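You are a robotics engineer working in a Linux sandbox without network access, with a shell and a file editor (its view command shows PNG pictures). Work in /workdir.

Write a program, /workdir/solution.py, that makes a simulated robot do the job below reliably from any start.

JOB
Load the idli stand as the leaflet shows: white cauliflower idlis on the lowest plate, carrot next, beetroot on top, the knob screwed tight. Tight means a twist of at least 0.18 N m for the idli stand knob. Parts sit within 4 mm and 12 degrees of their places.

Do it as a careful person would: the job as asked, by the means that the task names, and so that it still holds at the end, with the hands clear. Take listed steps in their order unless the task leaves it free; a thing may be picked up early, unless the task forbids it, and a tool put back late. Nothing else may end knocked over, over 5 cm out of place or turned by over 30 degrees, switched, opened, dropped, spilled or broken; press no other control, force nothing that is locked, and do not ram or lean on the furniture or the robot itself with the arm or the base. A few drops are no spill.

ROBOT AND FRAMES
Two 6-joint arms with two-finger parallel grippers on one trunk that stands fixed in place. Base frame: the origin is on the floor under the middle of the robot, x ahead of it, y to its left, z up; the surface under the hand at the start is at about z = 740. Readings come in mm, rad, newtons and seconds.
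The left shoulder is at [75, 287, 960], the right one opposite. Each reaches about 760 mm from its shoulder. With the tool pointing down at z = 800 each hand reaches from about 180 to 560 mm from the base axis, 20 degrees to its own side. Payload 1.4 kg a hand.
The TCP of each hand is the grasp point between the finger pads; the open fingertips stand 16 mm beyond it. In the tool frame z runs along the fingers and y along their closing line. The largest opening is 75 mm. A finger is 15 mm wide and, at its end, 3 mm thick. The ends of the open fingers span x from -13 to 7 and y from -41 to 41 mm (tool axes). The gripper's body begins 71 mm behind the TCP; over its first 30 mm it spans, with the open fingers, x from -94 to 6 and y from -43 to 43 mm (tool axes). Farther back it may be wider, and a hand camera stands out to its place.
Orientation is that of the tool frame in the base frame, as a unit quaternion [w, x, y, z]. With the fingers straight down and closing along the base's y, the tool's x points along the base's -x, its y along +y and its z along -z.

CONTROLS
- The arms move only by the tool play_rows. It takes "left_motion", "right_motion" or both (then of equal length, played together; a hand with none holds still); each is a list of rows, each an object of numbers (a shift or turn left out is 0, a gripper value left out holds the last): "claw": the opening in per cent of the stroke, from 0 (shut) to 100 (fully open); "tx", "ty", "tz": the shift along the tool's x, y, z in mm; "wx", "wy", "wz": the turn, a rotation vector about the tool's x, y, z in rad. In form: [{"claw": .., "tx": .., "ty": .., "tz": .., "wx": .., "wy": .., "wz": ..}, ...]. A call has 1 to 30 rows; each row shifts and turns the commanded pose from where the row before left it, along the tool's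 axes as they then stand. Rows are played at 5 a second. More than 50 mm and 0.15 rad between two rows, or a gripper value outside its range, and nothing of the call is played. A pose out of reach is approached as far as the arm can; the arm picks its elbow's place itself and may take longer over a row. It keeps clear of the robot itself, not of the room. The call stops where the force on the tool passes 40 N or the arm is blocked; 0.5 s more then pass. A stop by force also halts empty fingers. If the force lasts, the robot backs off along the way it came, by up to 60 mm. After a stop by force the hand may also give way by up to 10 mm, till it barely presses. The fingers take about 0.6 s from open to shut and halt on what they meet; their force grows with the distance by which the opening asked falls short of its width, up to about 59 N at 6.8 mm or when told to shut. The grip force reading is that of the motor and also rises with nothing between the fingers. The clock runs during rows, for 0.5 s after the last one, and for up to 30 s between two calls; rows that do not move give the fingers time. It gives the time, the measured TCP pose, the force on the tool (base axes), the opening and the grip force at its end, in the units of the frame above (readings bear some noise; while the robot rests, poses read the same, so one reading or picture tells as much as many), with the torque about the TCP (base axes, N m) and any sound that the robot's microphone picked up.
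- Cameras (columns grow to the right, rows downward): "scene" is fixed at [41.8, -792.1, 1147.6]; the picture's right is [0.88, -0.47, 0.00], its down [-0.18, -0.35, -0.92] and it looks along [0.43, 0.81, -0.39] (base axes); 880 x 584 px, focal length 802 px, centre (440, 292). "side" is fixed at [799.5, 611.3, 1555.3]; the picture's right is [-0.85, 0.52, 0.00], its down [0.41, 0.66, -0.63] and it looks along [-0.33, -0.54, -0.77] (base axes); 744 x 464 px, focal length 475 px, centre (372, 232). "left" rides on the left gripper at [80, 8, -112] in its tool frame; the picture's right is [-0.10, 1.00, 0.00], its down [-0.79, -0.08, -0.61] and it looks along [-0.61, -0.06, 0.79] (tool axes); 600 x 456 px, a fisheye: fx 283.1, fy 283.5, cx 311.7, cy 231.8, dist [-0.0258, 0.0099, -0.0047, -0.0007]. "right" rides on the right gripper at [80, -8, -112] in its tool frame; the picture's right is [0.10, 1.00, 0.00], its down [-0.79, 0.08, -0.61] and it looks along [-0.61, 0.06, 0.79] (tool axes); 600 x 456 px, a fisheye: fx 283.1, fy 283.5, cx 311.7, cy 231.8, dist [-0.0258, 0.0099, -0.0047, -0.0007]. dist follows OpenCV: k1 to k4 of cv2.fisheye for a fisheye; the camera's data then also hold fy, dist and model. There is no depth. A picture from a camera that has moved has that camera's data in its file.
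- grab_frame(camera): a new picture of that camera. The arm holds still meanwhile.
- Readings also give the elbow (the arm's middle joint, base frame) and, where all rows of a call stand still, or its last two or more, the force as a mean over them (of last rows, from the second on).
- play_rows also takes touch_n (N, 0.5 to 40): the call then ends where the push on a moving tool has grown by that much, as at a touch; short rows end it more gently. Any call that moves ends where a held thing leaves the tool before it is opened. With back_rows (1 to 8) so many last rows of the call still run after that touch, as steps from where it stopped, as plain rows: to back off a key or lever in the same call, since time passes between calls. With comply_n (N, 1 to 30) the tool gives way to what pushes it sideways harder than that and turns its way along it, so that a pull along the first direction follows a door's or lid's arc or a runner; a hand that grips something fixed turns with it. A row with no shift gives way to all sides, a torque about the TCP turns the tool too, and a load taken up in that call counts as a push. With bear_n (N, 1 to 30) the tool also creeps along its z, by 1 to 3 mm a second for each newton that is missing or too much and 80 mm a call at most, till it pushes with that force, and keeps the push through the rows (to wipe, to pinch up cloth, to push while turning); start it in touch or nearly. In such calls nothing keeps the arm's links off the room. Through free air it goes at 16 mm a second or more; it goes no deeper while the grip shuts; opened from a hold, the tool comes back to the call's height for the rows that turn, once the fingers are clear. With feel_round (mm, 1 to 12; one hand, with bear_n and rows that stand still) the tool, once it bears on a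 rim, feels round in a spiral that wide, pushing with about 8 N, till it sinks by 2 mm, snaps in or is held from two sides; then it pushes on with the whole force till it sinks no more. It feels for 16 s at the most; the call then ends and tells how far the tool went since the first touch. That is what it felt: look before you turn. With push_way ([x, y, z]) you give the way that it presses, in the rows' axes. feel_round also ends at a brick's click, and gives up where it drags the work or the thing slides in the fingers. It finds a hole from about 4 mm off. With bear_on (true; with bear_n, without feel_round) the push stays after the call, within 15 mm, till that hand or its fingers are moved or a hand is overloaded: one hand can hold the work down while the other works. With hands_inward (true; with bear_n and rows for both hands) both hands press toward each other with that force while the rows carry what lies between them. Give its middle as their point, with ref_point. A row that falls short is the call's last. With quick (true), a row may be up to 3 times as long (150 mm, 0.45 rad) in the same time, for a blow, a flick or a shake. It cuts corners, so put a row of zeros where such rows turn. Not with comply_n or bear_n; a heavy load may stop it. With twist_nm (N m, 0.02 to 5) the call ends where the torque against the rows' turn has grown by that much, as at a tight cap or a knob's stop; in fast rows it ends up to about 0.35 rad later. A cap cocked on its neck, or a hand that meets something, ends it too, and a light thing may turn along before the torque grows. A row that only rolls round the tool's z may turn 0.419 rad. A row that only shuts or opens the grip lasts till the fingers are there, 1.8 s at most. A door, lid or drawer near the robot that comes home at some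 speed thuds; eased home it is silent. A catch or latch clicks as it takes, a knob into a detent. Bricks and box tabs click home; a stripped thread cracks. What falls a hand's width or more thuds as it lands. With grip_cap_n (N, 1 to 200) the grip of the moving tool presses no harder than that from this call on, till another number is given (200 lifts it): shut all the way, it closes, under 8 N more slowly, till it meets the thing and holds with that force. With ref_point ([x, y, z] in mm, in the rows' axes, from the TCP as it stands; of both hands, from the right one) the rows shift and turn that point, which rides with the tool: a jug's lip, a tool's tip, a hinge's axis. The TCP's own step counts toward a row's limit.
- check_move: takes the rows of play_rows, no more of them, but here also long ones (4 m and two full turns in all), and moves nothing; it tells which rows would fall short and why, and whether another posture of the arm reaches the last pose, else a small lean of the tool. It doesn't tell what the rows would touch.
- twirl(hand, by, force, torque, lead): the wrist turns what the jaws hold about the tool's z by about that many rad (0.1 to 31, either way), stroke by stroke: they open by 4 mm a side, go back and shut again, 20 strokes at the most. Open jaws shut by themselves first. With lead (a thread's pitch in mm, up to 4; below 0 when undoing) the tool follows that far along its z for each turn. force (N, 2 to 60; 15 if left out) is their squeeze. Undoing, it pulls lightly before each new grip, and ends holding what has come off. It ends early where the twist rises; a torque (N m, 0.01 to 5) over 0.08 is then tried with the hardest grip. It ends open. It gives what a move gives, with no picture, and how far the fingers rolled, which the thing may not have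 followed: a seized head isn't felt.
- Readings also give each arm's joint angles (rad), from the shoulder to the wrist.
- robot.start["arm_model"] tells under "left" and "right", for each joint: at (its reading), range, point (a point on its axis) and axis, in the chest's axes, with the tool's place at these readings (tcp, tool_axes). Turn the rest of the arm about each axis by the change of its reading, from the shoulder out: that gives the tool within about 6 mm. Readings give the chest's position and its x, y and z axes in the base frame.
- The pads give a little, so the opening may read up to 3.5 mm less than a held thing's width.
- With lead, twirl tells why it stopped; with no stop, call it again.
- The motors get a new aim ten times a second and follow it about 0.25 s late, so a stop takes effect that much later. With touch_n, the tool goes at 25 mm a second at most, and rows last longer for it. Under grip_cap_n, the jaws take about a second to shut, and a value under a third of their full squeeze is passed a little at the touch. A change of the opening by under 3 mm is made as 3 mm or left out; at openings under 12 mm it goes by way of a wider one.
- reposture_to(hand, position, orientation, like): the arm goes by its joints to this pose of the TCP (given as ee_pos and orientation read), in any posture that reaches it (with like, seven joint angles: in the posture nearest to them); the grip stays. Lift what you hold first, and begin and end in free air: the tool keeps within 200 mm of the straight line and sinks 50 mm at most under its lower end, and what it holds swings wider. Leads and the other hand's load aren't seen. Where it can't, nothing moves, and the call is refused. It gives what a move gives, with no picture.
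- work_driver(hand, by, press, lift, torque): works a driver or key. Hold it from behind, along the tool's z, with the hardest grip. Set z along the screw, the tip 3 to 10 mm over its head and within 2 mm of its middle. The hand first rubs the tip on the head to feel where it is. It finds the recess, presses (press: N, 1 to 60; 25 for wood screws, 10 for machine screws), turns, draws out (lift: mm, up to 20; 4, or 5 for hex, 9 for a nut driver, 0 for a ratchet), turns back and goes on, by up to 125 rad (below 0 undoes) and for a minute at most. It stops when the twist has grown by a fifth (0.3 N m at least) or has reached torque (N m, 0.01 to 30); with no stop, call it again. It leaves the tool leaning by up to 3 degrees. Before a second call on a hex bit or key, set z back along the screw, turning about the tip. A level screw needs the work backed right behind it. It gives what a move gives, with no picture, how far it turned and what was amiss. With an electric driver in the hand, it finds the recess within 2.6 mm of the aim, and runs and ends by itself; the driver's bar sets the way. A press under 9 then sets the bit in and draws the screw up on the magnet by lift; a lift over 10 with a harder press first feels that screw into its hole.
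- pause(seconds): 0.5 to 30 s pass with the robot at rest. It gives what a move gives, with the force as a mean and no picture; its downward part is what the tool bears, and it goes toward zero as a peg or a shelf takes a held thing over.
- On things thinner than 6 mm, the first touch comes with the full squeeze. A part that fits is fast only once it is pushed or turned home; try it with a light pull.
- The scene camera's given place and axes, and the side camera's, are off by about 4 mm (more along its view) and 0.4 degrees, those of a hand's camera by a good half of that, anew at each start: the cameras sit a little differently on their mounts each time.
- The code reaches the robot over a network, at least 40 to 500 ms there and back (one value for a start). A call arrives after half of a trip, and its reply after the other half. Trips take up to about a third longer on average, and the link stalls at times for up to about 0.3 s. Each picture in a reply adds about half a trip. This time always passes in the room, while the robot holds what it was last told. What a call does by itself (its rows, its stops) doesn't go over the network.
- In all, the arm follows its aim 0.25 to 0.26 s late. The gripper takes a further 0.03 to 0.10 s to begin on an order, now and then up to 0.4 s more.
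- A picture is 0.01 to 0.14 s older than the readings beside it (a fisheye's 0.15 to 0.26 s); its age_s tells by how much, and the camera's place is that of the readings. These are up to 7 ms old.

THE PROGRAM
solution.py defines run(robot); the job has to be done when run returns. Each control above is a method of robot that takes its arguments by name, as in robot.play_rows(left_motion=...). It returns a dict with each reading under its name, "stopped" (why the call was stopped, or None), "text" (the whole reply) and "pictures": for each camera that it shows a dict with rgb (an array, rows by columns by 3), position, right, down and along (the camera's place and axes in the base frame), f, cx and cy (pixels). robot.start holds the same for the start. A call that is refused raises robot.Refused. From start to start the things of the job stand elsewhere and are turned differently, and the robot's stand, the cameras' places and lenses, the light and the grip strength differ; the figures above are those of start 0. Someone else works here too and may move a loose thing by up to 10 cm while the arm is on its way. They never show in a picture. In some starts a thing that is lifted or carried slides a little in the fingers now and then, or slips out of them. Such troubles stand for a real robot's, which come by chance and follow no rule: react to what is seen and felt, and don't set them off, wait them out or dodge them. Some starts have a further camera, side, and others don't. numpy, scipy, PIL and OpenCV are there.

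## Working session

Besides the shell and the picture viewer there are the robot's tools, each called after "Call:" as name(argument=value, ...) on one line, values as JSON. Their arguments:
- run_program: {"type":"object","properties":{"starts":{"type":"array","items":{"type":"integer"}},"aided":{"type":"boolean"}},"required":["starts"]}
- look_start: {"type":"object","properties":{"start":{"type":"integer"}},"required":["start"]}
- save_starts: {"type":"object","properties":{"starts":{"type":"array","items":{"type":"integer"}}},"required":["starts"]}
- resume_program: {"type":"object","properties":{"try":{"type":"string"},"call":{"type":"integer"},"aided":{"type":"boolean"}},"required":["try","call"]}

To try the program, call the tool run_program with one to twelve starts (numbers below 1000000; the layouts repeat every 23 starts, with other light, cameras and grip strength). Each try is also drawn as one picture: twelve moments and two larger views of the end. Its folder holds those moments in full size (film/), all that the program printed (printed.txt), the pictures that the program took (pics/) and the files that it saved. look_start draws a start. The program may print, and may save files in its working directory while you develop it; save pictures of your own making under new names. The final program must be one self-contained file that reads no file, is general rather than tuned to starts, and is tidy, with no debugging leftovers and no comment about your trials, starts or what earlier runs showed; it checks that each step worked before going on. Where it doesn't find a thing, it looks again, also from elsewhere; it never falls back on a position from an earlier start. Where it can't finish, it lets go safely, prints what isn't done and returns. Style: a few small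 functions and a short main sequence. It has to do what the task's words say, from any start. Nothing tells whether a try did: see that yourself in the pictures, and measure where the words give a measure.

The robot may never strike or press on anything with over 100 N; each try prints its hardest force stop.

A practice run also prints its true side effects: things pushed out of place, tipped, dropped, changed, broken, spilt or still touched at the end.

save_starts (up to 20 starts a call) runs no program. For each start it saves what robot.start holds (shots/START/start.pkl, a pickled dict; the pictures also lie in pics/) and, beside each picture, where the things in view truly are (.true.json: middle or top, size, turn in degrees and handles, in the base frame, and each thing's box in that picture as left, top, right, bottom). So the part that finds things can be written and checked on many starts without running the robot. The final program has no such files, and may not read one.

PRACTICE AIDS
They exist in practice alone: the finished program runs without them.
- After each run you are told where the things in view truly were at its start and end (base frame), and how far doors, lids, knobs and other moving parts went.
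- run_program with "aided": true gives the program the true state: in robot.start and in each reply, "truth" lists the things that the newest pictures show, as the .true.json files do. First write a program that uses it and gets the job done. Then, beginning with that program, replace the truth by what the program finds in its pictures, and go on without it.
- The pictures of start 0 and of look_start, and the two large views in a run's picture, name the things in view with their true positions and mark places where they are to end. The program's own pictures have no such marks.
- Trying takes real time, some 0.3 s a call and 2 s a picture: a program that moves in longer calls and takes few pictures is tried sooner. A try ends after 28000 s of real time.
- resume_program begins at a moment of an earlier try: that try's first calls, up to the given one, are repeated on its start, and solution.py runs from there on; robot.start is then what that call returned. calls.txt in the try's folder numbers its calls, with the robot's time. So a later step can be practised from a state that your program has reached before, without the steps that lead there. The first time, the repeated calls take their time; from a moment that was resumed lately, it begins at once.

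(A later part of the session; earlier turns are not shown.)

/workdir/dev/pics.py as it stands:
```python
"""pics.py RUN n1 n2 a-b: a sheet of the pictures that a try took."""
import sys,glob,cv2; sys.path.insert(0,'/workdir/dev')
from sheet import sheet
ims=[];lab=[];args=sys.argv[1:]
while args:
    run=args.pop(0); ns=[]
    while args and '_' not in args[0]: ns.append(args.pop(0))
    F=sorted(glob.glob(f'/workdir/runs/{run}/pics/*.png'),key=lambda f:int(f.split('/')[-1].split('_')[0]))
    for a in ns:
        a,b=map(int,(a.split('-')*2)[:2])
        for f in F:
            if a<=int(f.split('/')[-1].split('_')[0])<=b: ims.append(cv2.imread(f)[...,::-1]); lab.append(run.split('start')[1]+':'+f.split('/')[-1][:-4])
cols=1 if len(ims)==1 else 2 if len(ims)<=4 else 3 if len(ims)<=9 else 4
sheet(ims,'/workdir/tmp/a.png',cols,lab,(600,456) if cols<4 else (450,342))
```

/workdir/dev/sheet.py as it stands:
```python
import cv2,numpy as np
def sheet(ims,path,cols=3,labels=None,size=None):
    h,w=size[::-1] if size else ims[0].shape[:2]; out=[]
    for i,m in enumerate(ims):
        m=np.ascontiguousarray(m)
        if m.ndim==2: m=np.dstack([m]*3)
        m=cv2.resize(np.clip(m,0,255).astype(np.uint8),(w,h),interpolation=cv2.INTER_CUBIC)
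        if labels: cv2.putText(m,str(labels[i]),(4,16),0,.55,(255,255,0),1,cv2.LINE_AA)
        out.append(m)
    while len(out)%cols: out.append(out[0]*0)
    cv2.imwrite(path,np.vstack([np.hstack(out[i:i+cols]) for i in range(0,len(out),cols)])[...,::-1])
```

View /workdir/tmp/a.png

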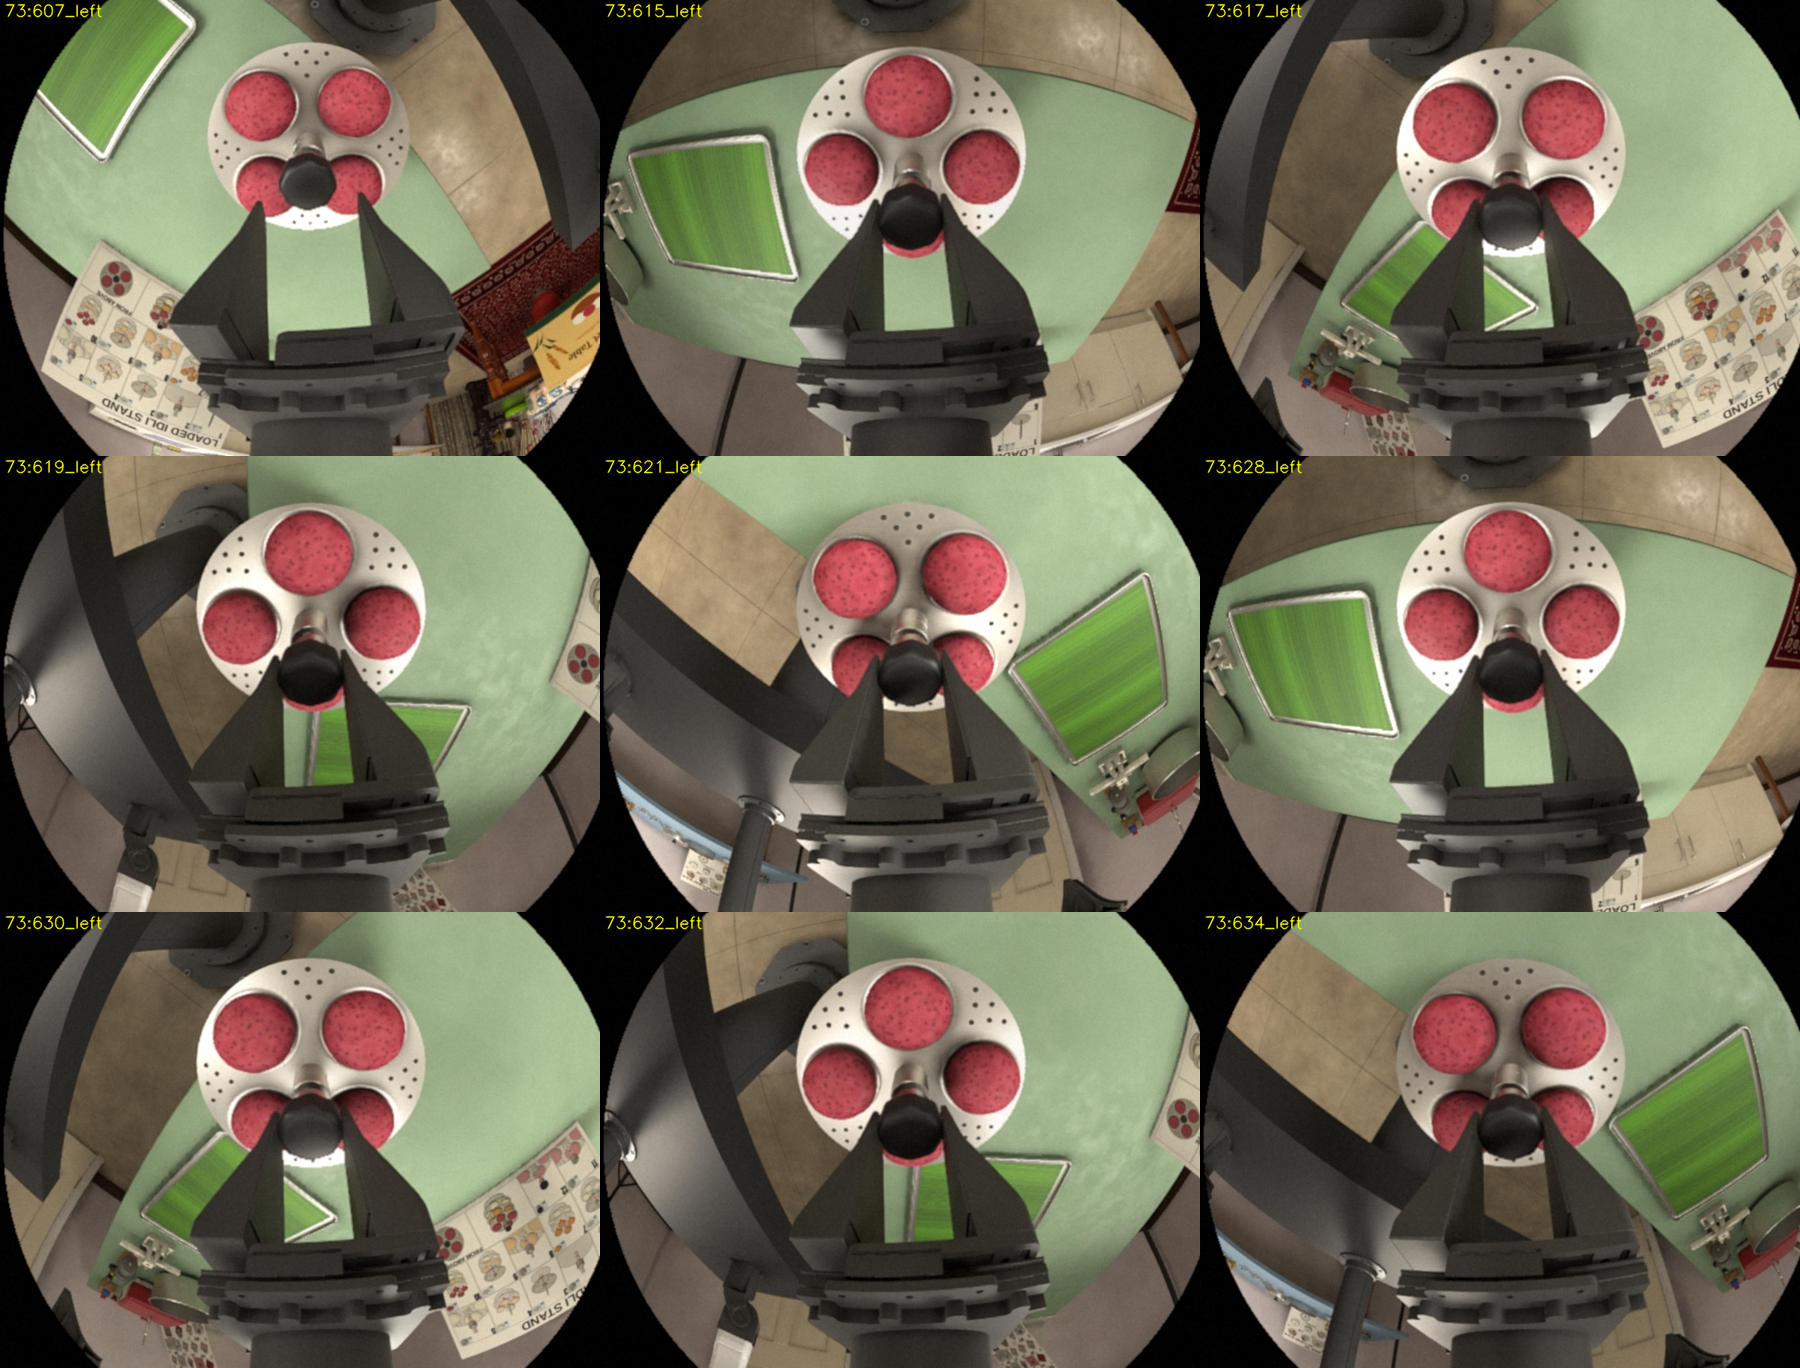

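```bash
cd /workdir && cat src/c_view.py
```

```text
# ---------------------------------------------------------------- pictures

# For each kind, the band of radii that is not green and the band around it that is, in shares of its radius.
BANDS = {'plate': (0.5, 0.92, 1.06, 1.25), 'foot': (0.4, 0.9, 1.08, 1.3), 'idli': (0, 0.8, 1.2, 1.5),
         'knob': (0, 0.8, 1.3, 1.7), 'spacer': (0.55, 0.95, 1.3, 1.9),
         'fallen knob': (0, 0.55, 0.9, 1.2), 'fallen spacer': (0, 0.6, 1.1, 1.6)}
# The steam holes of a plate whose square hole lies along the axes, and its cups.
DOTS = np.concatenate([np.array([[56, 0, 1], [65.6, 6.8, 1], [65.6, -6.8, 1], [73.6, 0, 1], [72.2, 14, 1],
                                 [72.2, -14, 1]]) @ rot(2, k * np.pi / 2) for k in range(4)])
CUPS = 48.5 * ring(8)[1::2] + 4 * UP


def disc(width):
    return cv2.getStructuringElement(cv2.MORPH_ELLIPSE, (width, width))


def island(mask, width):
    """The largest part of a mask that is at least that wide and does not reach its border."""
    wide = cv2.morphologyEx(np.uint8(mask), cv2.MORPH_OPEN, disc(width))
    labels = ndimage.label(np.pad(wide, 1, constant_values=1))[0][1:-1, 1:-1]
    return labels == 2 + np.bincount(labels.ravel(), minlength=3)[2:].argmax()


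class Sighting:
    """A thing as fitted in one picture: quality is the share of its outline that fits, seen the share in view."""

    def __init__(self, kind, c, cov, quality=1.0, seen=1.0, axes=None):
        self.name, self.kind, self.c, self.cov = kind, kind, c, cov + 0.2 ** 2 * np.eye(3)
        self.quality, self.seen, self.axes = quality, seen, axes


class View:
    """A hand camera's picture, with the camera's place t and axes R in the map.

    Relative to the green table, grey is a pixel's brightness, and hue and tint tell how far from green it is.
    solid marks what is not table, black what of that is dark, free what neither the hand nor its load hides."""

    def __init__(self, picture, mount, gap, load):
        self.lens, (self.t, self.R) = picture, mount
        self.rgb = cv2.GaussianBlur(picture['rgb'].astype(np.float32), (0, 0), 0.6)
        self.beside_fingers = self.free = self.beside_gripper(gap)
        if load is not None:
            self.free = cv2.fillConvexPoly(self.free.copy(), cv2.convexHull(np.int32(self.project(load))), 0)
        red, green, blue = cv2.split(self.rgb)
        other = (2 * red + blue) / 3
        ratio = (cv2.GaussianBlur(other, (0, 0), 0.7) + 2) / (cv2.GaussianBlur(green, (0, 0), 0.7) + 2)
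        table = (ratio > 0.6) & (ratio < 0.92) & (blue > 0.62 * green) & (red < green) & (green > 45)
        table &= self.beside_fingers > 0
        usual, self.level = (np.median(ratio[table]), np.median(green[table])) if table.sum() > 200 else (0.8, 150)
        self.hue = ratio / usual - 1
        self.tint = (other - usual * green) / self.level
        self.grey = green / self.level
        dark = np.clip((0.45 - self.grey) / 0.1, 0, 1) * (self.hue > -0.08)
        self.solid = np.maximum(np.clip((self.hue - 0.04) / 0.08, 0, 1), dark).astype(np.float32)
        self.black = self.solid * np.clip((0.8 - self.grey) / 0.2, 0, 1)
        self.spots = cKDTree(np.r_[self.dark_spots(), [[-99, -99]]])

    def project(self, points):
        """The pixels at which these points show through the fisheye."""
        X, lens = (np.asarray(points) - self.t) @ self.R, self.lens
        r = np.hypot(X[..., 0], X[..., 1]) + 1e-9
        angle = np.minimum(np.arctan2(r, X[..., 2]), 1.5)
        scale = angle * np.polyval([*lens['dist'][::-1], 1], angle * angle) / r
        return np.stack([lens['f'] * scale * X[..., 0] + lens['cx'], lens['fy'] * scale * X[..., 1] + lens['cy']], -1)

    def slant(self, c):
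        """How far aside a place lies from the camera for each mm that it lies below."""
        return apart(c, self.t) / max(self.t[2] - c[2], 1)

    @staticmethod
    def at(image, pixels):
        """The image's values at these pixels."""
        flat = np.asarray(pixels, np.float32).reshape(len(pixels), -1, 2)
        values = cv2.remap(image, flat[..., 0], flat[..., 1], cv2.INTER_LINEAR)
        return values.reshape(pixels.shape[:-1] + image.shape[2:])

    def beside_gripper(self, gap):
        """1 where the picture shows the room, 0 on the gripper and the lens's dark border."""
        mask = np.zeros(self.rgb.shape[:2], np.uint8)
        finger = np.array([[7, 0, 16], [7, 3, 16], [7, 7, -5], [7, 29, -48], [7, 29, -64], [-90, 20, -64],
                           [-90, -1, -64], [-5, 0, 16]]) + [0, gap / 2, 0]
        body = [[7, y, -56] for y in np.linspace(-44, 44, 5)] + [[7, 44, -200], [7, -44, -200]]
        for part in (finger, finger * [1, -1, 1], body):
            cv2.fillPoly(mask, [np.int32(self.project(part))], 1)
        rows, columns = np.indices(mask.shape)
        mask[np.hypot(columns - self.lens['cx'], rows - self.lens['cy']) > 1.04 * self.lens['f']] = 1
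        mask[[0, -1]] = mask[:, [0, -1]] = 1
        return 1 - cv2.dilate(mask, np.ones((7, 7), np.uint8)).astype(np.float32)

    def outline(self, kind, c):
        """Points on the outline that such a thing has with its middle at c."""
        radius, _, half = SHAPES[kind]
        circle = ring(96 if radius > 40 else 40)
        if kind != 'idli':  # a drum: its lower rim where the wall shows, else its upper one
            hidden = np.tanh(6 * (circle @ (c - self.t) + radius) / np.linalg.norm(c - self.t))
            return c + radius * circle + half * np.outer(hidden, UP)
        size = np.array([radius, radius, half])
        eye = (self.t - c) / size
        distance = np.linalg.norm(eye)
        eye = eye / distance
        across = np.cross(eye, [0.3, 0.9, 0])
        across /= np.linalg.norm(across)
        rim = circle @ np.array([across, np.cross(eye, across), eye])
        return c + size * (eye / distance + np.sqrt(max(1 - distance ** -2, 0.01)) * rim)

    @staticmethod
    def normals(pixels):
        """The outward directions of a closed line of pixels."""
        along = np.roll(pixels, -1, 0) - np.roll(pixels, 1, 0)
        normals = np.c_[along[:, 1], -along[:, 0]] / (np.linalg.norm(along, axis=1)[:, None] + 1e-9)
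        return normals * np.sign(np.sum(normals * (pixels - pixels.mean(0))))

    def edges(self, kind, c, reach):
        """Where the thing gives way to the ground near its expected outline: pixels, normals, found, in view."""
        pixels = self.project(self.outline(kind, c))
        normals, steps = self.normals(pixels), np.arange(-reach - 3, reach + 3.01, 0.5)
        rays = pixels[:, None] + steps[:, None] * normals[:, None]
        value, thing = (-self.grey, self.black) if kind == 'knob' else (self.tint, self.solid)
        value, ground, free = self.at(value, rays), 1 - self.at(thing, rays), self.at(self.free, rays) > 0.5
        drop = value[:, 4:-8] + value[:, 5:-7] - value[:, 7:-5] - value[:, 8:-4]
        i, k = np.arange(len(rays)), np.argmax(drop * (0.05 + ground[:, 12:]) * (1.05 - ground[:, 3:-9]), 1)
        for _ in range(2):
            k = np.clip(k, 1, drop.shape[1] - 2)
            k += np.argmax([drop[i, k - 1], drop[i, k], drop[i, k + 1]], 0) - 1
        k = np.clip(k, 1, drop.shape[1] - 2)
        before, peak, after = drop[i, k - 1], drop[i, k], drop[i, k + 1]
        curvature = np.minimum(before - 2 * peak + after, -1e-6)
        offset = steps[k + 6] + 0.5 * np.clip(0.5 * (before - after) / curvature, -1, 1)
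        seen = free[:, len(steps) // 2]
        found = seen & free[i, k + 6] & (ground[i, k + 12] > 0.4) & (peak > 0.03)
        return pixels + offset[:, None] * normals, normals, found, seen

    def fit(self, kind, guess, rough=6.0, slack=6.0):
        """Fit the outline from a guess that is about rough off on the table and slack in height."""
        c = np.array(guess, float)
        scale = self.lens['f'] / np.linalg.norm(c - self.t)
        for reach in (np.clip(round(rough * scale), 4, 16), 4, 3):
            pixels, normals, found, seen = self.edges(kind, c, reach)
            if found.mean() < 0.25:
                return None
            for tolerance in (reach / 2, reach / 4, 0.6, 0.6):
                outlines = self.project([self.outline(kind, c + nudge) for nudge in 0.1 * np.eye(4, 3)])
                *nudged, error = np.sum((outlines - pixels) * normals, 2)
                J = 10 * (nudged - error).T
                weights = found / (1 + (error / tolerance) ** 2) ** 2
                c -= np.linalg.solve(J.T @ (weights[:, None] * J) + np.diag([1e-3, 1e-3, slack ** -2]),
                                     J.T @ (weights * error) + UP * (c - guess) / slack ** 2)
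            if np.linalg.norm(c - guess) > 3 * (rough + slack):
                return None
        good = found & (abs(error) < 1 + 0.01 * SHAPES[kind][0] * scale)
        if good.mean() < 0.25:
            return None
        J = np.c_[J, np.ones(len(J))][good]
        cov = np.linalg.inv(J.T @ J * 100 / len(good) + np.diag([1e-4, 1e-4, 1e-4, 0.4 ** -2]))[:3, :3]
        return Sighting(kind, c, cov, good.sum() / max(seen.sum(), 1), seen.mean())

    def fallen(self, kind, guess):
        """A sighting of a knob or a spacer that lies on its side near the guess, or None."""
        cells = np.r_[guess[:2], 759] + grid([36, 36, 0], (73, 73, 1)).reshape(73, 73, 3)
        pixels = self.project(cells)
        solid, black, grey, free = (self.at(image, pixels) for image in (self.solid, self.black, self.grey, self.free))
        head = island((black > 0.5) | (free < 0.5), 13)
        steel = island((solid - black > 0.5) | (free < 0.5), 7 if head.any() else 11)
        if kind == 'fallen knob' and 400 < head.sum() < 1100 and 50 < steel.sum() < 300:
            c, collar = cells[head].mean(0), cells[steel].mean(0)
            yaw, fits = bearing(collar, c), 15 < apart(collar, c) < 23 and np.percentile(grey[steel], 90) > 0.9
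        elif kind == 'fallen spacer' and not head.any() and 160 < steel.sum() < 380:
            along_y, along_x = np.gradient(grey)  # its sheen runs in stripes along its axis
            stripes = (along_x + 1j * along_y)[ndimage.binary_erosion(steel, iterations=3)] ** 2
            c, yaw = cells[steel].mean(0), np.angle(-stripes.sum()) / 2
            length = np.ptp(cells[steel] @ rot(2, yaw)[:, 0])
            fits = abs(stripes.sum()) > 0.75 * abs(stripes).sum() and 13 < length < 21
        else:
            return None
        around = self.at(self.solid * self.free, self.project(c + 1.4 * SHAPES[kind][0] * ring(24)))
        return self.rough(kind, c, rot(2, yaw)) if fits and around.mean() < 0.13 and self.slant(c) < 1 else None

    def upturned(self, guess):
        """A sighting of a knob that stands on its head near the guess, by its steel collar and bore; or None."""
        top = np.r_[guess[:2], TOPS['upturned knob']]
        if self.slant(top) > 1.3:
            return None
        shift, score = self.locate([top + radius * ring(32) for radius in (10.7, 3)], 12)
        bore, collar = (np.median(self.at(self.grey, self.project(top + shift + r * ring(24)))) for r in (0.8, 7))
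        head = self.at(self.black * self.free, self.project(top + shift + 13 * ring(24) - 22 * UP)).mean()
        fits = score > 0.77 and bore < 0.3 * collar and head > 0.55
        return self.rough('upturned knob', top + shift) if fits else None

    def rough(self, kind, c, axes=None):
        """A sighting of a thing on the table that is known only by its direction from the camera."""
        c = np.r_[c[:2], SHAPES[kind][1]]
        return Sighting(kind, c, 4 * np.eye(3) + np.outer(c - self.t, c - self.t) / 100, axes=axes)

    def inside(self, image, c, radius):
        """The image's median over a level disc, or None where the disc is mostly hidden."""
        pixels = self.project(c + np.concatenate([radius * k * ring(12) for k in (0.3, 0.65, 1)]))
        free = self.at(self.free, pixels) > 0.5
        return np.median(self.at(image, pixels)[free], 0) if free.mean() > 0.5 else None

    def colour(self, c, radius=15):
        """'white', 'carrot', 'beetroot', 'dark' or 'green' around c; None where hidden."""
        rgb = self.inside(self.rgb, c, radius)
        if rgb is None:
            return None
        red, green, blue = rgb / self.level
        if red > 1.5 * green and blue > 0.9 * green:
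            return 'beetroot'
        if red > 1.15 * green and blue < 0.75 * green:
            return 'carrot'
        if self.inside(self.solid, c, radius) < 0.5:
            return 'green'
        return 'dark' if green < 0.6 else 'white'

    def guesses(self, searched, step=2.5):
        """Places where a disc stands out from the green, for each searched (kind, height)."""
        span = min(1.9 * (self.t[2] - TABLE), 480)
        line, height = np.arange(-span, span, step), 754.0
        cells = np.stack([*np.meshgrid(self.t[0] + line, self.t[1] + line), np.full((len(line),) * 2, height)], -1)
        pixels = self.project(cells)
        free = self.at(self.free, pixels)
        solid = self.at(self.solid, pixels) * free
        for kind, z in searched:
            bands, least = BANDS[kind], 0.3 if kind == 'spacer' else 0.5
            shrink = (self.t[2] - z) / (self.t[2] - height)
            if shrink < 0.35:
                continue
            radius = SHAPES[kind][0] / shrink / step
            n = int(radius * bands[3]) + 1
            distance = np.hypot(*np.mgrid[-n:n + 1, -n:n + 1]) / radius
            discs = [np.float32((distance >= a) & (distance <= b)) for a, b in (bands[:2], bands[2:])]
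            shown, filled = ([cv2.filter2D(m, -1, d / d.sum(), borderType=0) for d in discs] for m in (free, solid))
            score = (filled[0] / (shown[0] + 0.02) - filled[1] / (shown[1] + 0.02)) * (np.minimum(*shown) > 0.35)
            for c in cells[(score > least) & (score == ndimage.maximum_filter(score, int(1.2 * radius) | 1))]:
                yield kind, self.t + (c - self.t) * shrink

    def sighting(self, kind, guess, expected, slack):
        """The thing at a guess, if it shows well; one that is expected there may be half hidden."""
        radius, _, half = SHAPES[kind]
        if kind in ('knob', 'upturned knob'):
            s = self.upturned(guess) or (self.slant(guess) < 0.6 and self.fallen('fallen knob', guess))
            if s or kind in FALLEN:
                return s
        s = self.fallen(kind, guess) if kind in FALLEN else self.fit(kind, guess, 4 + 0.08 * radius, slack)
        if s and (s.quality < 0.7 or s.seen < 0.5):
            s = s if expected and s.quality > 0.55 and s.seen > 0.3 and apart(s.c, guess) < 6 else None
        if kind == 'plate':
            s = self.level_plate(s.c if s else guess, 1.5 if s else 7.5) or s
        if not s or abs(s.c[2] - guess[2]) > 2.5 * slack:
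            return None
        colour = self.colour(s.c + 0.6 * half * UP, 0.6 * radius)
        s.name = colour if kind == 'idli' else kind
        return s if colour in {'idli': COLOURS, 'knob': ('dark', 'white')}.get(kind, [colour]) else None

    def sightings(self, expected, searched, slack):
        """The things that show well, from the expected (kind, place) and from a search of the picture."""
        found = []
        for i, (kind, guess) in enumerate([*expected, *self.guesses(searched)]):
            taken = [(s.kind, s.c) for s in found]
            if i >= len(expected) and self.slant(guess) > 0.6:  # from aside, a fallen part can pass for an upright one
                taken += [(other, c) for other, c in expected if other in FALLEN]
            if self.slant(guess) < 2.2 and all(apart(guess, c) > SHAPES[other][0] for other, c in taken):
                found += filter(None, [self.sighting(kind, guess, i < len(expected), slack)])
        self.raw = found  #dev
        for s in found: s.t, s.R = self.t, self.R  #dev
        return found

    def locate(self, rims, span):
        """The level shift that puts these closed lines on the best edges, on any ground, and how good those are."""
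        image = (np.log(self.rgb + 20) @ [[0, 0, 1.5], [1, 3, -1.5], [0, -3, 0]]).astype(np.float32)
        points, shift = np.concatenate(rims), np.zeros(3)
        normals = 1.2 * np.concatenate([self.normals(self.project(rim)) for rim in rims])
        for reach in (span, 0.7):
            shifts = shift + grid([reach, reach, 0], (25, 25, 1))
            pixels = self.project(points + shifts[:, None])
            step = np.linalg.norm(self.at(image, pixels - normals) - self.at(image, pixels + normals), axis=-1)
            free = self.at(self.beside_fingers, pixels)
            score = (free * np.tanh(step / 0.25)).sum(1) / (free.sum(1) + 4)
            shift = shifts[score.argmax()]
        return shift, score.max()

    def dark_spots(self):
        """The middles of the small dark spots in the picture."""
        around = cv2.morphologyEx(self.grey, cv2.MORPH_CLOSE, disc(13))
        depth = cv2.GaussianBlur(1 - self.grey / (around + 0.05), (0, 0), 1.2) * self.beside_fingers
        labels, _ = ndimage.label((depth > 0.17) & (depth > 0.6 * cv2.dilate(depth, np.ones((7, 7), np.uint8))))
        small = [i + 1 for i, box in enumerate(ndimage.find_objects(labels)) if max(labels[box].shape) < 13]
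        return np.reshape(ndimage.center_of_mass(depth, labels, small), (-1, 2))[:, ::-1]

    def plate(self, c, axes, guesses, spread):
        """A sighting of a plate by its steam holes, or None.

        The guesses are shifts and turns from c and axes; spread tells how large these usually are."""
        def holes(x):
            turns = Rotation.from_rotvec(x[..., 3:]).as_matrix() @ axes
            return self.project(c + x[..., None, :3] + DOTS @ turns.swapaxes(-1, -2))
        x = guesses[np.minimum(self.spots.query(holes(guesses), distance_upper_bound=6)[0], 6).sum(1).argmin()]
        for tolerance in (3, 3, 2, 2, 1.5, 1, 1):
            pixels = holes(x + np.r_[np.diag(spread) / 100, [np.zeros(6)]])
            errors, nearest = self.spots.query(pixels[-1])
            weights = np.repeat(1 / (1 + (errors / tolerance) ** 2) ** 2, 2)
            J = 100 * (pixels[:-1] - pixels[-1]).reshape(6, -1)
            cov = np.linalg.inv(J * weights @ J.T + 0.2 * np.eye(6))
            misses = (self.spots.data[nearest] - pixels[-1]).ravel()
            x = x + spread * (cov @ (J @ (weights * misses) - 0.2 * x / spread))
        if (errors < 1.2).sum() >= 10:
            return Sighting('plate', c + x[:3], (cov * np.outer(spread, spread))[:3, :3], axes=turn(x[3:]) @ axes)
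        return None

    def level_plate(self, c, span):
        """A sighting of a level plate within span of c, however it is turned; None where its holes do not show."""
        if np.linalg.norm(c - self.t) > 320 or self.inside(self.grey, c, 60) is None:
            return None
        count = round(span / 1.5) + 1
        return self.plate(c, np.eye(3), grid([span, span, 0, 0, 0, QUARTER / 2], (count, count, 1, 1, 1, 41)),
                          np.array([6, 6, 6, 0.01, 0.01, 1]))

    def idli_in(self, cup, colour):
        """How far an idli of this colour lies from the middle of a cup, or None if the cup is empty."""
        shift = self.locate([self.outline('idli', cup)], 12)[0]
        top = cup + shift + 8 * UP
        grey = self.at(self.grey, self.project(top + np.multiply.outer([5, 10, 15, 19], ring(16))))
        smooth = grey.std() < 0.115 * grey.mean()  # bare steel is as pale as a white idli, but has holes
        dev.log('   cup', shift, self.colour(top), 100 * grey.std() / grey.mean())  #dev
        return shift if self.colour(top) == colour and (smooth or colour != 'white') else None
```

```bash
cd /workdir && ls runs/019_start73/pics/*.png | sed 's/.*\///' | sort -n | awk -F_ '$1>535 && $1<600' | tr '\n' ' '; python3 dev/pics.py 019_start73 552-592
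```

```text
542_left.png 548_right.png 552_right.png 554_right.png 557_right.png 561_right.png 563_right.png 566_right.png 572_right.png 574_right.png 581_right.png 583_right.png 588_left.png 592_left.png 595_left.png 597_left.png 
```

View /workdir/tmp/a.png

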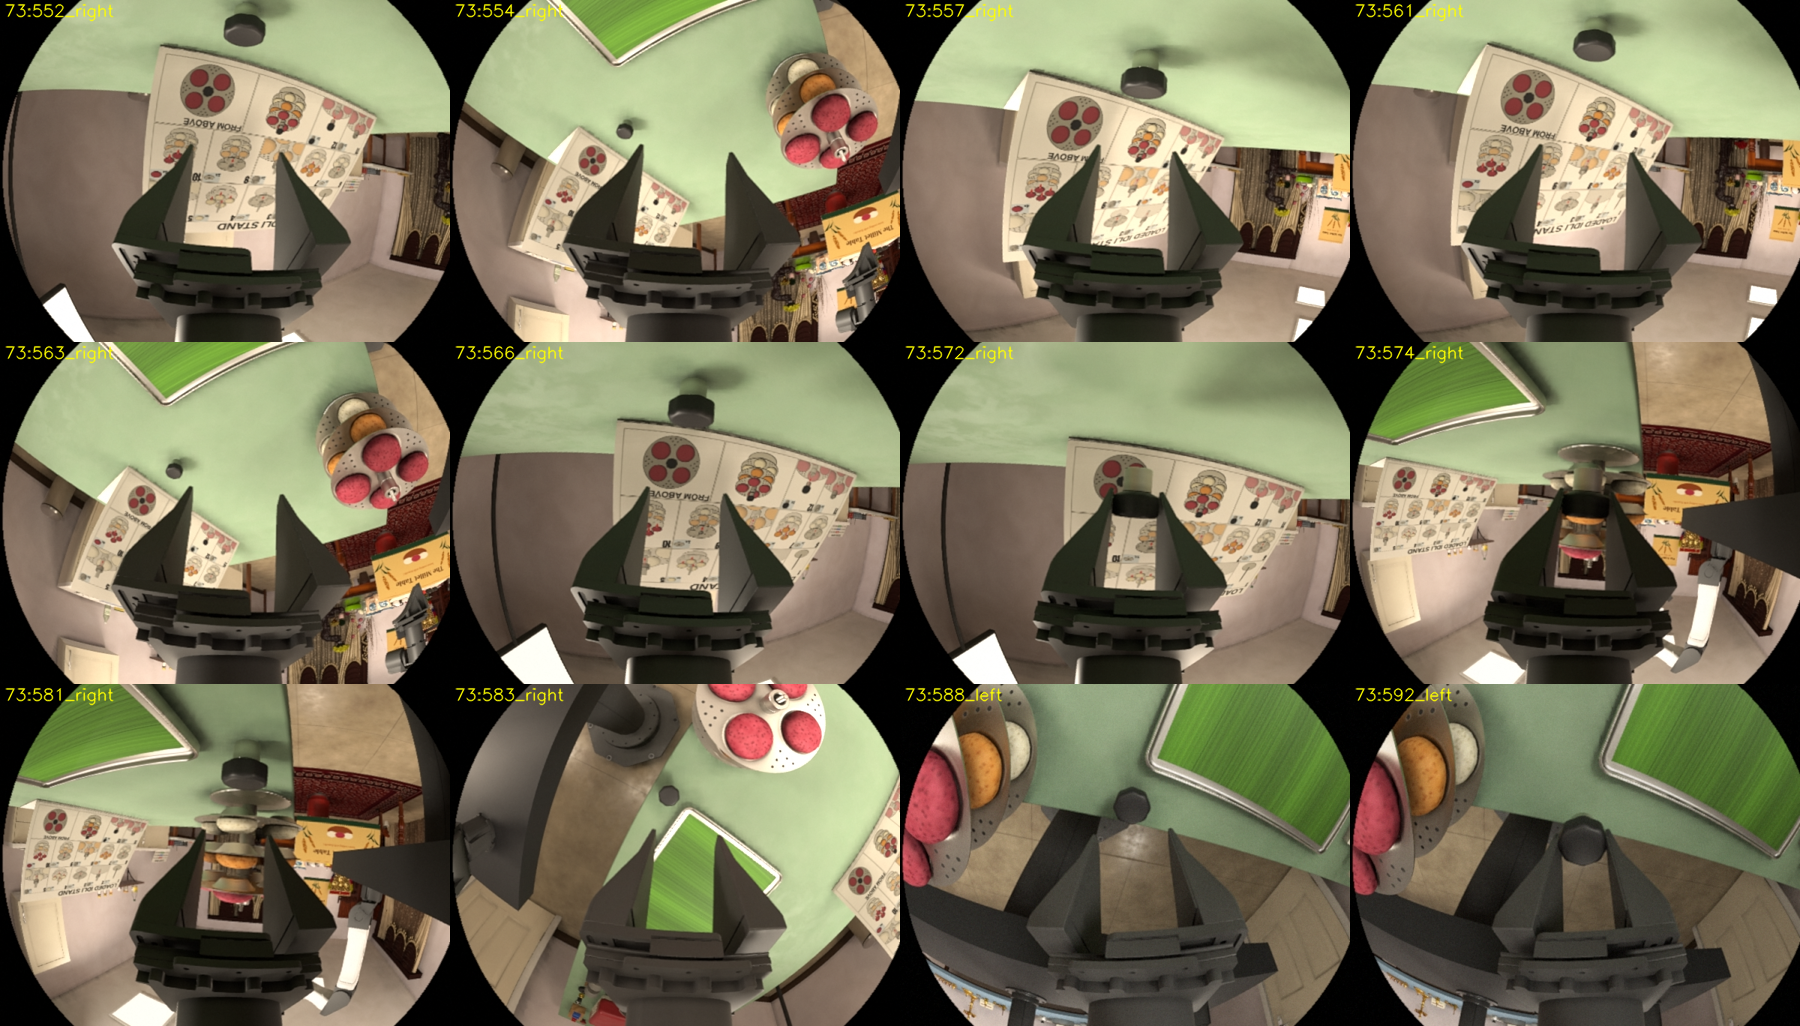

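```bash
cd /workdir && cat src/b_kin.py && cat dev/lay.py && cat dev/fake.py && cat tmp/edit.py && cat dev/lg.sh
```

```text
# ---------------------------------------------------------------- geometry of the arms

LOW = np.array([-2.583, -1.536, 0.55, -1.536, 0.035, -2.059])
HIGH = np.array([3.019, 2.059, 3.054, 1.536, 3.107, 2.059])
UPPER_ARM, FOREARM, FOREARM_BEND, WRIST, HAND = 264.0, 252.25, 0.2402, 74.0, np.array([44.0, 0, 166.3])


def rot(axis, angle):
    """Turn about the x, y or z axis (0, 1, 2)."""
    i, j, R = (axis + 1) % 3, (axis + 2) % 3, np.eye(3)
    R[i, i] = R[j, j] = np.cos(angle)
    R[j, i] = np.sin(angle)
    R[i, j] = -R[j, i]
    return R


def turn(vector):
    return cv2.Rodrigues(np.array(vector, float))[0]


def turn_of(R):
    return Rotation.from_matrix(R).as_rotvec()


def wrap(angle, period=2 * np.pi):
    return (angle + period / 2) % period - period / 2


def ring(n):
    angles = np.arange(n) * 2 * np.pi / n
    return np.c_[np.cos(angles), np.sin(angles), np.zeros(n)]


def grid(spans, counts):
    """All points of an even grid around zero."""
    lines = [np.linspace(-span, span, n) for span, n in zip(spans, counts)]
    return np.stack(np.meshgrid(*lines), -1).reshape(-1, len(lines))


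def apart(a, b):
    """Distance on the table."""
    return np.hypot(a[0] - b[0], a[1] - b[1])


def bearing(a, b):
    """Direction on the table from a to b."""
    return np.arctan2(b[1] - a[1], b[0] - a[0])


def tool(heading, lean=0.0):
    """Fingers down, the camera's side toward heading and raised by lean."""
    return rot(2, heading) @ rot(1, -lean) @ np.diag([1.0, -1.0, -1.0])


def shoulder(side):
    return np.array([60.0, 300.0 * side, 960.0])


def forward(side, q):
    """The tool's place and axes, and the places of the joints between shoulder and hand."""
    R = rot(2, -side * q[0])
    joints = [shoulder(side) + 20 * R[:, 0]]
    for pitch, length in zip(np.cumsum(q[1:4]) - [0, FOREARM_BEND, 0], (UPPER_ARM, FOREARM, WRIST)):
        joints.append(joints[-1] + length * (R @ [np.sin(pitch), 0, np.cos(pitch)]))
    R = R @ rot(1, q[1:4].sum()) @ rot(0, -side * (q[4] - np.pi / 2)) @ rot(2, -side * q[5])
    return joints[-1] + R @ HAND, R, joints


def inverse(side, p, R):
    """Joint angles for a pose of the tool; the elbow is stretched where it is too far."""
    w = p - R @ HAND - shoulder(side)
    azimuth = np.arctan2(w[1], w[0])
    M = rot(2, -azimuth) @ R
    pitch, yaw = np.arctan2(M[0, 2], M[2, 2]) % (2 * np.pi), -np.arcsin(np.clip(M[1, 2], -1, 1))
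    N = (rot(1, pitch) @ rot(0, yaw)).T @ M
    r, h = np.hypot(w[0], w[1]) - 20 - WRIST * np.sin(pitch), w[2] - WRIST * np.cos(pitch)
    bend = np.arccos(np.clip((r * r + h * h - UPPER_ARM ** 2 - FOREARM ** 2) / (2 * UPPER_ARM * FOREARM), -1, 1))
    lift = np.arctan2(r, h) - np.arctan2(FOREARM * np.sin(bend), UPPER_ARM + FOREARM * np.cos(bend))
    elbow = bend + FOREARM_BEND
    return np.array([-side * azimuth, lift, elbow, pitch - lift - elbow, np.pi / 2 - side * yaw,
                     -side * np.arctan2(N[1, 0], N[0, 0])])


def leeway(q):
    """How far the joints are from their limits."""
    return min((q - LOW).min(), (HIGH - q).min())


def limited(q):
    """The nearest angles that the joints can take."""
    return np.clip(q, LOW + 0.02, HIGH - 0.02)


def weight_torques(side, q, load):
    """Rough torque (N m) of the arm's own weight and a load (N) on its four middle joints."""
    p, R, joints = forward(side, q)
    masses = [(1.3, (joints[0] + joints[1]) / 2), (1.0, (joints[1] + joints[2]) / 2), (0.6, joints[3]),
              (0.7, p - R @ [44, 0, 110]), (load / 9.8, p)]
    swung = rot(2, -side * q[0])
    axes = [swung[:, 1]] * 3 + [-side * (swung @ rot(1, q[1:4].sum()))[:, 0]]
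    moments = [sum(m * (c - joint) for m, c in masses[i:]) for i, joint in enumerate(joints)]
    return np.array([9.8e-3 * (m[0] * a[1] - m[1] * a[0]) for m, a in zip(moments, axes)])


"""Lays the knob and two spacers on their sides, to try the recovery (starts 900-999 only)."""
import os,types,dev,numpy as np
def lay(arms,G):
    try: n=int(os.getcwd().split('start')[-1])
    except ValueError: return
    if not 900<=n<1000: return
    g=types.SimpleNamespace(**G); world=arms[0].world; rng=np.random.default_rng(n); spots=[]; DEG,UP=g.DEG,g.UP
    for t in world.loose('knob')+world.loose('spacer')[:3*(n<950)]:
        try:
            grip=g.choose_grip(arms,t,[[t.c+55*UP]],(-45,-48))
            if not grip: continue
            arm=grip.arm; c=t.c.copy(); g.hover(arms,t,grip); g.take(t,grip); done=False
            for lean in (38,30,20):
                for h in rng.permutation(g.HEADINGS):
                    R=g.tool(h,lean*DEG); p=np.r_[c[:2],759 if t.kind=='knob' else 755]
                    if np.isfinite(g.awkwardness(arm,[p,p+55*UP],R,g.hand_balls(45),g.obstacles(arm))):
                        g.travel(arm,p+55*UP,R); arm.line(p+10*UP,R); arm.line(p,R); g.let_go(arm); done=True
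                        dev.log('LAID',t.kind,p,h/DEG,lean-grip.lean/DEG); break
                if done: break
            if not done: g.let_go(arm)
            spots.append(c); b=world.add('knob',np.r_[c[:2],765]); b.sightings=3; b.fake=True
        except g.Trouble as e:
            dev.log('TROUBLE',e); g.free_hands(arms)
    world.things=[t for t in world.things if not hasattr(t,'fake')]
    dev.log('SABOTAGED',spots); dev.truth()
    if n<950: return
    def redo():
        for t in list(world.things):
            if t.part=='knob': world.forget(t)
        g.search(arms); dev.log('KNOBS',[(t.name,t.c) for t in world.loose('knob')])
    redo(); world.site=g.choose_site(arms)
    for t in world.loose('knob')[:1]:
        if t.kind!='fallen knob': break
        t.yaw+=np.pi
        for plan in (((38,33,25),None,-84*DEG),((-48,-52,-45),None,84*DEG)):
            for c in [t.c]+g.free_places(world,t.kind,t.c,arms):
                grip=g.choose_grip(arms,t,[[c,c+55*UP]],*plan)
                if grip: break
            if grip: break
        if not grip: dev.log('NO FLIP'); break
        arm=grip.arm; g.hover(arms,t,grip); g.take(t,grip)
        R=g.tool(grip.end,grip.lean+grip.swing); p=np.r_[c[:2],752.]
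        g.travel(arm,p+55*UP,R); arm.line(p+10*UP,R); arm.line(p,R); g.let_go(arm); dev.log('FLIPPED',p)
        redo()
    if n>=975: return
    for _ in range(8):
        try:
            g.free_hands(arms); g.search(arms); t=world.loose('knob')[0]; dev.log('KNOB IS',t.name,t.c)
            if t.kind=='knob': break
            g.shift(arms,t)
        except g.Trouble as e: dev.log('TROUBLE',e)
    raise g.Stuck('test over')
"""fake.py [-v] RUN...: plans the whole job on a saved map with a kinematic robot."""
import os; os.environ['OMP_NUM_THREADS']=os.environ['OPENBLAS_NUM_THREADS']='1'
import sys,pickle,time; sys.path.insert(0,'/workdir/dev')
import dev,core; from core import *
class Dummy:
    def __init__(s,W): s.W=W
    def level_plate(s,c,span): return Sighting('plate',c,np.eye(3),axes=rot(2,s.W.stand.yaw))
    def idli_in(s,c,name):
        s.W.k=getattr(s.W,'k',0)+1
        return np.array([4.,1,0])*(s.W.k%8==2)
class Fake:
    class Refused(Exception): pass
    def __init__(s,start):
        s.start=start; s.r={k:v for k,v in start.items() if k!='pictures'}; s.r['stopped']=None; s.cmd={}; s.n=0; s.rows=0; s.turns=0; s.worst=[]
    def put(s,name,p,R):
        arm=s.arms[name]; s.cmd[name]=p,R; q=np.delete(s.r[name+'_joint angles'],2); t=np.clip(inverse(arm.side,p,R),LOW,HIGH); t=t-arm.sag(t)*(arm.weight>0)
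        q=t+np.clip(q-t,-FRICTION,FRICTION) if arm.weight>=0 else np.clip(t-arm.sag(t),LOW,HIGH); s.r[name+'_joint angles']=np.insert(q,2,0); return q
    def reposture_to(s,hand,position,orientation):
        s.n+=1; s.put(hand,np.array(position),Rotation.from_quat(np.roll(orientation,-1)).as_matrix()); return s.r
    def play_rows(s,**kw):
        s.n+=1; name='left' if 'left_motion' in kw else 'right'; arm=s.arms[name]; W=arm.world
        for row in kw[name+'_motion']:
            p,R=s.cmd[name]; t=np.array([row[k] for k in('tx','ty','tz')]); w=np.array([row[k] for k in('wx','wy','wz')]); s.rows+=1
            assert np.linalg.norm(t)<50 and np.linalg.norm(w)<.15,(t,w)
            s.put(name,p+R@t,R@turn(w))
            if 'claw' in row:
                g=row['claw']*.75
                if g==0:
                    kind='knob' if W.todo[0]=='tightening' else min(W.things,key=lambda t:apart(t.c,arm.pose()[0])).kind
                    g=dict(knob=32,foot=8,idli=49,spacer=21,plate=21)[kind]; s.turns+=W.todo[0]=='tightening'
                s.r[name+'_finger_gap']=g
        s.r[name+'_wrist_torque']=[0,0,.5 if s.turns>2 else .05]
        return s.r
def play(run,verbose=False,seed=0):
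    M=pickle.load(open(run+'/map.pkl','rb')); e=pickle.load(open(run+'/calls.pkl','rb')); rng=np.random.default_rng(seed)
    robot=Fake(e['r']); dev.RB=robot; robot.t=0; L=[]
    dev.log=lambda *a:(L.append(a),verbose and a[0].strip() not in('settle','lower','wind','gripped','in cup') and print(robot.n,*map(dev.fmt,a)))
    W=World(); arms=[Arm(robot,n,W) for n in('left','right')]; robot.arms={a.name:a for a in arms}
    ne=M.get('errors',27); W.x[:ne]=M['x'][:ne]; W.x[ERRORS:ERRORS+ne]=M['x'][ne:2*ne]; W.bare=M['bare']
    for name,c,k in M['things']:
        t=W.add(name,c); t.sightings=k
        if k>1 and t.kind!='idli': W.bare[distances(c)<SHAPES[t.kind][0]+8]=2
        if k>2: W.extent=np.maximum(W.extent,OUTWARD@t.c+SHAPES[t.kind][0]+[25,90,90])
    def look(arm):
        W.looks+=1
        for t in W.things:
            t.last_seen=W.looks; t.sightings+=(t.sightings==1 and apart(t.c,arm.pose()[0])<30) or t.sightings==0
            if t.kind=='plate' and t.yaw is None and apart(t.c,arm.pose()[0])<50: t.yaw=rng.uniform(0,7)
        return Dummy(W)
    Arm.look=look
    if not hasattr(core,'lower0'): core.lower0=core.lower
    core.lower=lambda arm,z,*a:core.lower0(arm,z,*a)-12*(z==ROD_TOP+6)
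    if not hasattr(core,'shift0'): core.shift0=core.shift
    core.shift=lambda arms,t:(L.append(('shift',t.name)),core.shift0(arms,t))[1]
    for a in arms: a.jump(a.solve(PARKED*[1,a.side,1],tool(np.pi,-.15)))
    t0=time.time(); end='ok'
    if W.missing(): print('missing',dict(W.missing())); W.todo=[n for n in W.todo]; 
    try:
        def search(arms):
            arms[0].look()
            if W.todo[0] in W.missing() and not W.loose(W.todo[0]): raise Stuck('not in map')
        core.search=search; work(arms)
        park(arms)
    except (Stuck,Trouble) as x: end=f'FAIL {x} {len(W.todo)}'
    tr=[a for a in L if a[0]=='  travel']; gr=[a for a in L if a[0]==' grip']
    print(run.split('/')[-1],end,'site',W.site[:2],[int(apart(W.site,shoulder(a.side))) for a in arms],'calls',robot.n,'rows',robot.rows,'cpu',int(time.time()-t0),'shifts',[a[1] for a in L if a[0]=='shift'],
          'tight ways',sum(a[4]==8 for a in tr),'worst grips',[(a[1],round(float(a[4]),1)) for a in sorted([a for a in gr if a[3]],key=lambda a:-a[4])[:3]],'none',sum(not a[3] for a in gr),'over',[(a[1][0],int(a[3])) for a in L if a[0]==' overlook'],flush=True)
    return W,L
if __name__=='__main__':
    for r in sys.argv[1:]:
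        if r!='-v': play('/workdir/runs/'+r,'-v' in sys.argv)
def sub(f,a,b):
    f='/workdir/src/'+f+'.py'; s=open(f).read(); assert s.count(a)==1,(f,a,s.count(a)); open(f,'w').write(s.replace(a,b))
def between(f,a,b,new):
    f='/workdir/src/'+f+'.py'; s=open(f).read(); i=s.index(a); j=s.index(b,i+1) if b else len(s); open(f,'w').write(s[:i]+new+s[j:])
#!/bin/bash
# lg.sh RUN a b [pattern to drop]
awk -v a=$2 -v b=$3 '$1>=a && $1<=b' /workdir/runs/$1/log.txt | grep -vE "${4:-settle|TRUE}" | sed 's/ local .*//' | cut -c1-${W:-190}
```

```bash
cd /workdir && cat runs/019_start75/printed.txt; ls runs/019_start75/pics/*.png | sed 's/.*\///' | sort -n | awk -F_ '$1>255' | tr '\n' ' '; cat dev/dev.py | head -150
```

```text
foot: the fingers did not close squarely on the foot
spacer: the fingers did not close squarely on the spacer
spacer: the spacer cannot be moved
spacer: the spacer cannot be moved
spacer: the spacer cannot be moved
spacer: the spacer cannot be moved
spacer: the spacer cannot be moved
spacer: the spacer cannot be moved
spacer: the spacer cannot be moved
spacer: the spacer cannot be moved
spacer: the spacer cannot be moved
spacer: the spacer cannot be moved
Stopped: the step "spacer" did not work. Not done: spacer, knob, tightening
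256_right.png 261_left.png 271_left.png 273_left.png 275_left.png 277_left.png 279_left.png 281_left.png 284_left.png 286_left.png 288_left.png 290_left.png 292_left.png 294_left.png 297_left.png 299_left.png 301_left.png 303_left.png 307_right.png 309_right.png 311_right.png 317_left.png 321_left.png 323_left.png 325_left.png 333_left.png 336_left.png 340_left.png 344_left.png 346_left.png 355_left.png 360_right.png 367_right.png 369_right.png 370_right.png 372_right.png 374_right.png 384_right.png 388_right.png 390_right.png 402_right.png 407_right.png 409_right.png 417_right.png 422_right.png 425_right.png 433_right.png 438_left.png 442_left.png 445_left.png 447_left.png 454_left.png 458_left.png 462_left.png 466_left.png 468_left.png 481_left.png 486_right.png 491_right.png 493_right.png 501_right.png 505_right.png 507_right.png 517_right.png 521_right.png 523_right.png 524_right.png 526_right.png 528_right.png 535_right.png 540_right.png 542_right.png 549_right.png 551_right.png 553_right.png 556_right.png 558_right.png 560_right.png 562_right.png 564_right.png 567_right.png 569_right.png import pickle,os,time,json,traceback,numpy as np,cv2
np.set_printoptions(precision=1,suppress=True,linewidth=220)
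F=None; G=None; RB=None; SHOW=None
def fmt(a):
    if isinstance(a,(float,np.floating)): return '%.2f'%a
    if isinstance(a,(list,tuple)): return '['+' '.join(map(fmt,a))+']'
    return str(a)
def log(*a):
    s=f'{RB.n if RB else 0:4d} '+' '.join(map(fmt,a))
    if F: F.write(s+'\n'); F.flush()
    else: print(s)
def looked(arm,v):
    W=arm.world
    log('  look',W.looks,arm.name,arm.pose()[0],''.join(t.kind[0] if t.sightings>1 else t.kind[0].upper() for t,s in v.pairs),len(W.things),'local',W.x[arm.slot[6:12]]*1e3)
    if SHOW: SHOW(arm,v)
    if G:
        pickle.dump(dict(n=RB.n-1,arm=arm.name,t=v.t,R=v.R,gap=arm.gap,mount=arm.camera_on_hand(W.x[arm.slot]),hull=arm.held.hull() if arm.held else None,pose=arm.pose(),q=arm.q,e=W.x[:2*len(arm.slot)],play=arm.play,weight=arm.weight,hand=arm.mount,raw=[(s.name,s.kind,(s.c-s.t)@s.R,s.R.T@s.cov@s.R,s.quality,s.seen) for s in getattr(v,'raw',[])],
            things=[(t.name,t.kind,t.c,t.last_seen==W.looks,t.sightings) for t in W.things],stand=W.stand and W.stand.c,yaw=W.stand and W.stand.yaw,site=W.site,extent=W.extent),G); G.flush()
def draw(v,W):
    m=v.lens['rgb'].copy()
    for t in W.things:
        if np.hypot(*(t.c-v.t)[:2])>3*(v.t[2]-740): continue
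        cv2.polylines(m,[np.int32(v.project(v.outline(t.kind,t.c))*16)],True,(255,0,0) if t.last_seen==W.looks else (0,0,255),1,cv2.LINE_AA,4)
    return m
def light(r):
    r=dict(r)
    if 'pictures' in r: r['pictures']={c:dict(p,rgb=cv2.imencode('.png',p['rgb'])[1]) for c,p in r['pictures'].items()}
    return r
def load(run,name='calls'):
    out=[]
    with open(run+'/'+name+'.pkl','rb') as f:
        while True:
            try: out.append(pickle.load(f))
            except EOFError: return out
class End(BaseException): pass
class Tape:
    """Logs the robot's calls; can first replay the calls of an earlier run."""
    def __init__(s,robot,replay=None,upto=10**9,write=True):
        global F,G,RB; RB=s
        s.robot,s.n,s.old,s.upto,s.f=robot,0,load(replay) if replay else [],upto,None
        s.Refused=robot.Refused if robot else type('Refused',(Exception,),{})
        if write: F=open('log.txt','w'); s.f=open('calls.pkl','wb'); G=open('looks.pkl','wb')
        s.start=s.next('start',{})
    def next(s,name,kw):
        if s.n<len(s.old) and s.n<=s.upto:
            e=s.old[s.n]
            if e['name']!=name: raise End(f'replay diverged at {s.n}: {name} for {e["name"]}')
            r=dict(e['r'])
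            if 'pictures' in r: r['pictures']={c:dict(p,rgb=cv2.imdecode(p['rgb'],1)) for c,p in r['pictures'].items()}
        elif s.robot is None: raise End('end of tape')
        else:
            r=s.robot.start if name=='start' else getattr(s.robot,name)(**kw)
            e=dict(name=name,kw=kw,r=light(r),dir=os.getcwd(),k=s.n)
        if s.f: pickle.dump(e,s.f); s.f.flush()
        if r.get('stopped'): log('STOPPED',r['stopped'])
        ex=[l for l in r.get('text','').split('\n') if l and not l.startswith(('left_','right_','chest','t:')) and 'joints allow' not in l]
        if ex and name not in('start','grab_frame'): log('TEXT',name,ex)
        if r.get('truth'): s.truth=r['truth']['things'] if isinstance(r['truth'],dict) else r['truth']
        s.t=r.get('t',s.__dict__.get('t',0)); s.n+=1; return r
    def __getattr__(s,name):
        if name.startswith('_') or name=='truth': raise AttributeError(name)
        return lambda **kw:s.next(name,kw)
def things(): return getattr(RB,'__dict__',{}).get('truth') or []
def truth():
    if things(): log('TRUE',[(t['name'].replace('small ','').replace('idli','').strip()[:5],np.array(t['centre']),int(t['yaw']),int(t['tilt'])) for t in things()])
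def done(W):
    log('DONE',len(W.todo),'left; t',RB.t)
def keep(arms):
    W=arms[0].world
    log('MAP',[(t.name,t.c[:2],t.sightings) for t in W.things],'missing',dict(W.missing()))
    if F: pickle.dump(dict(errors=len(arms[0].slot),x=W.x,P=W.P,bare=W.bare,extent=W.extent,things=[(t.name,t.c,t.sightings) for t in W.things]),open('map.pkl','wb'))
```

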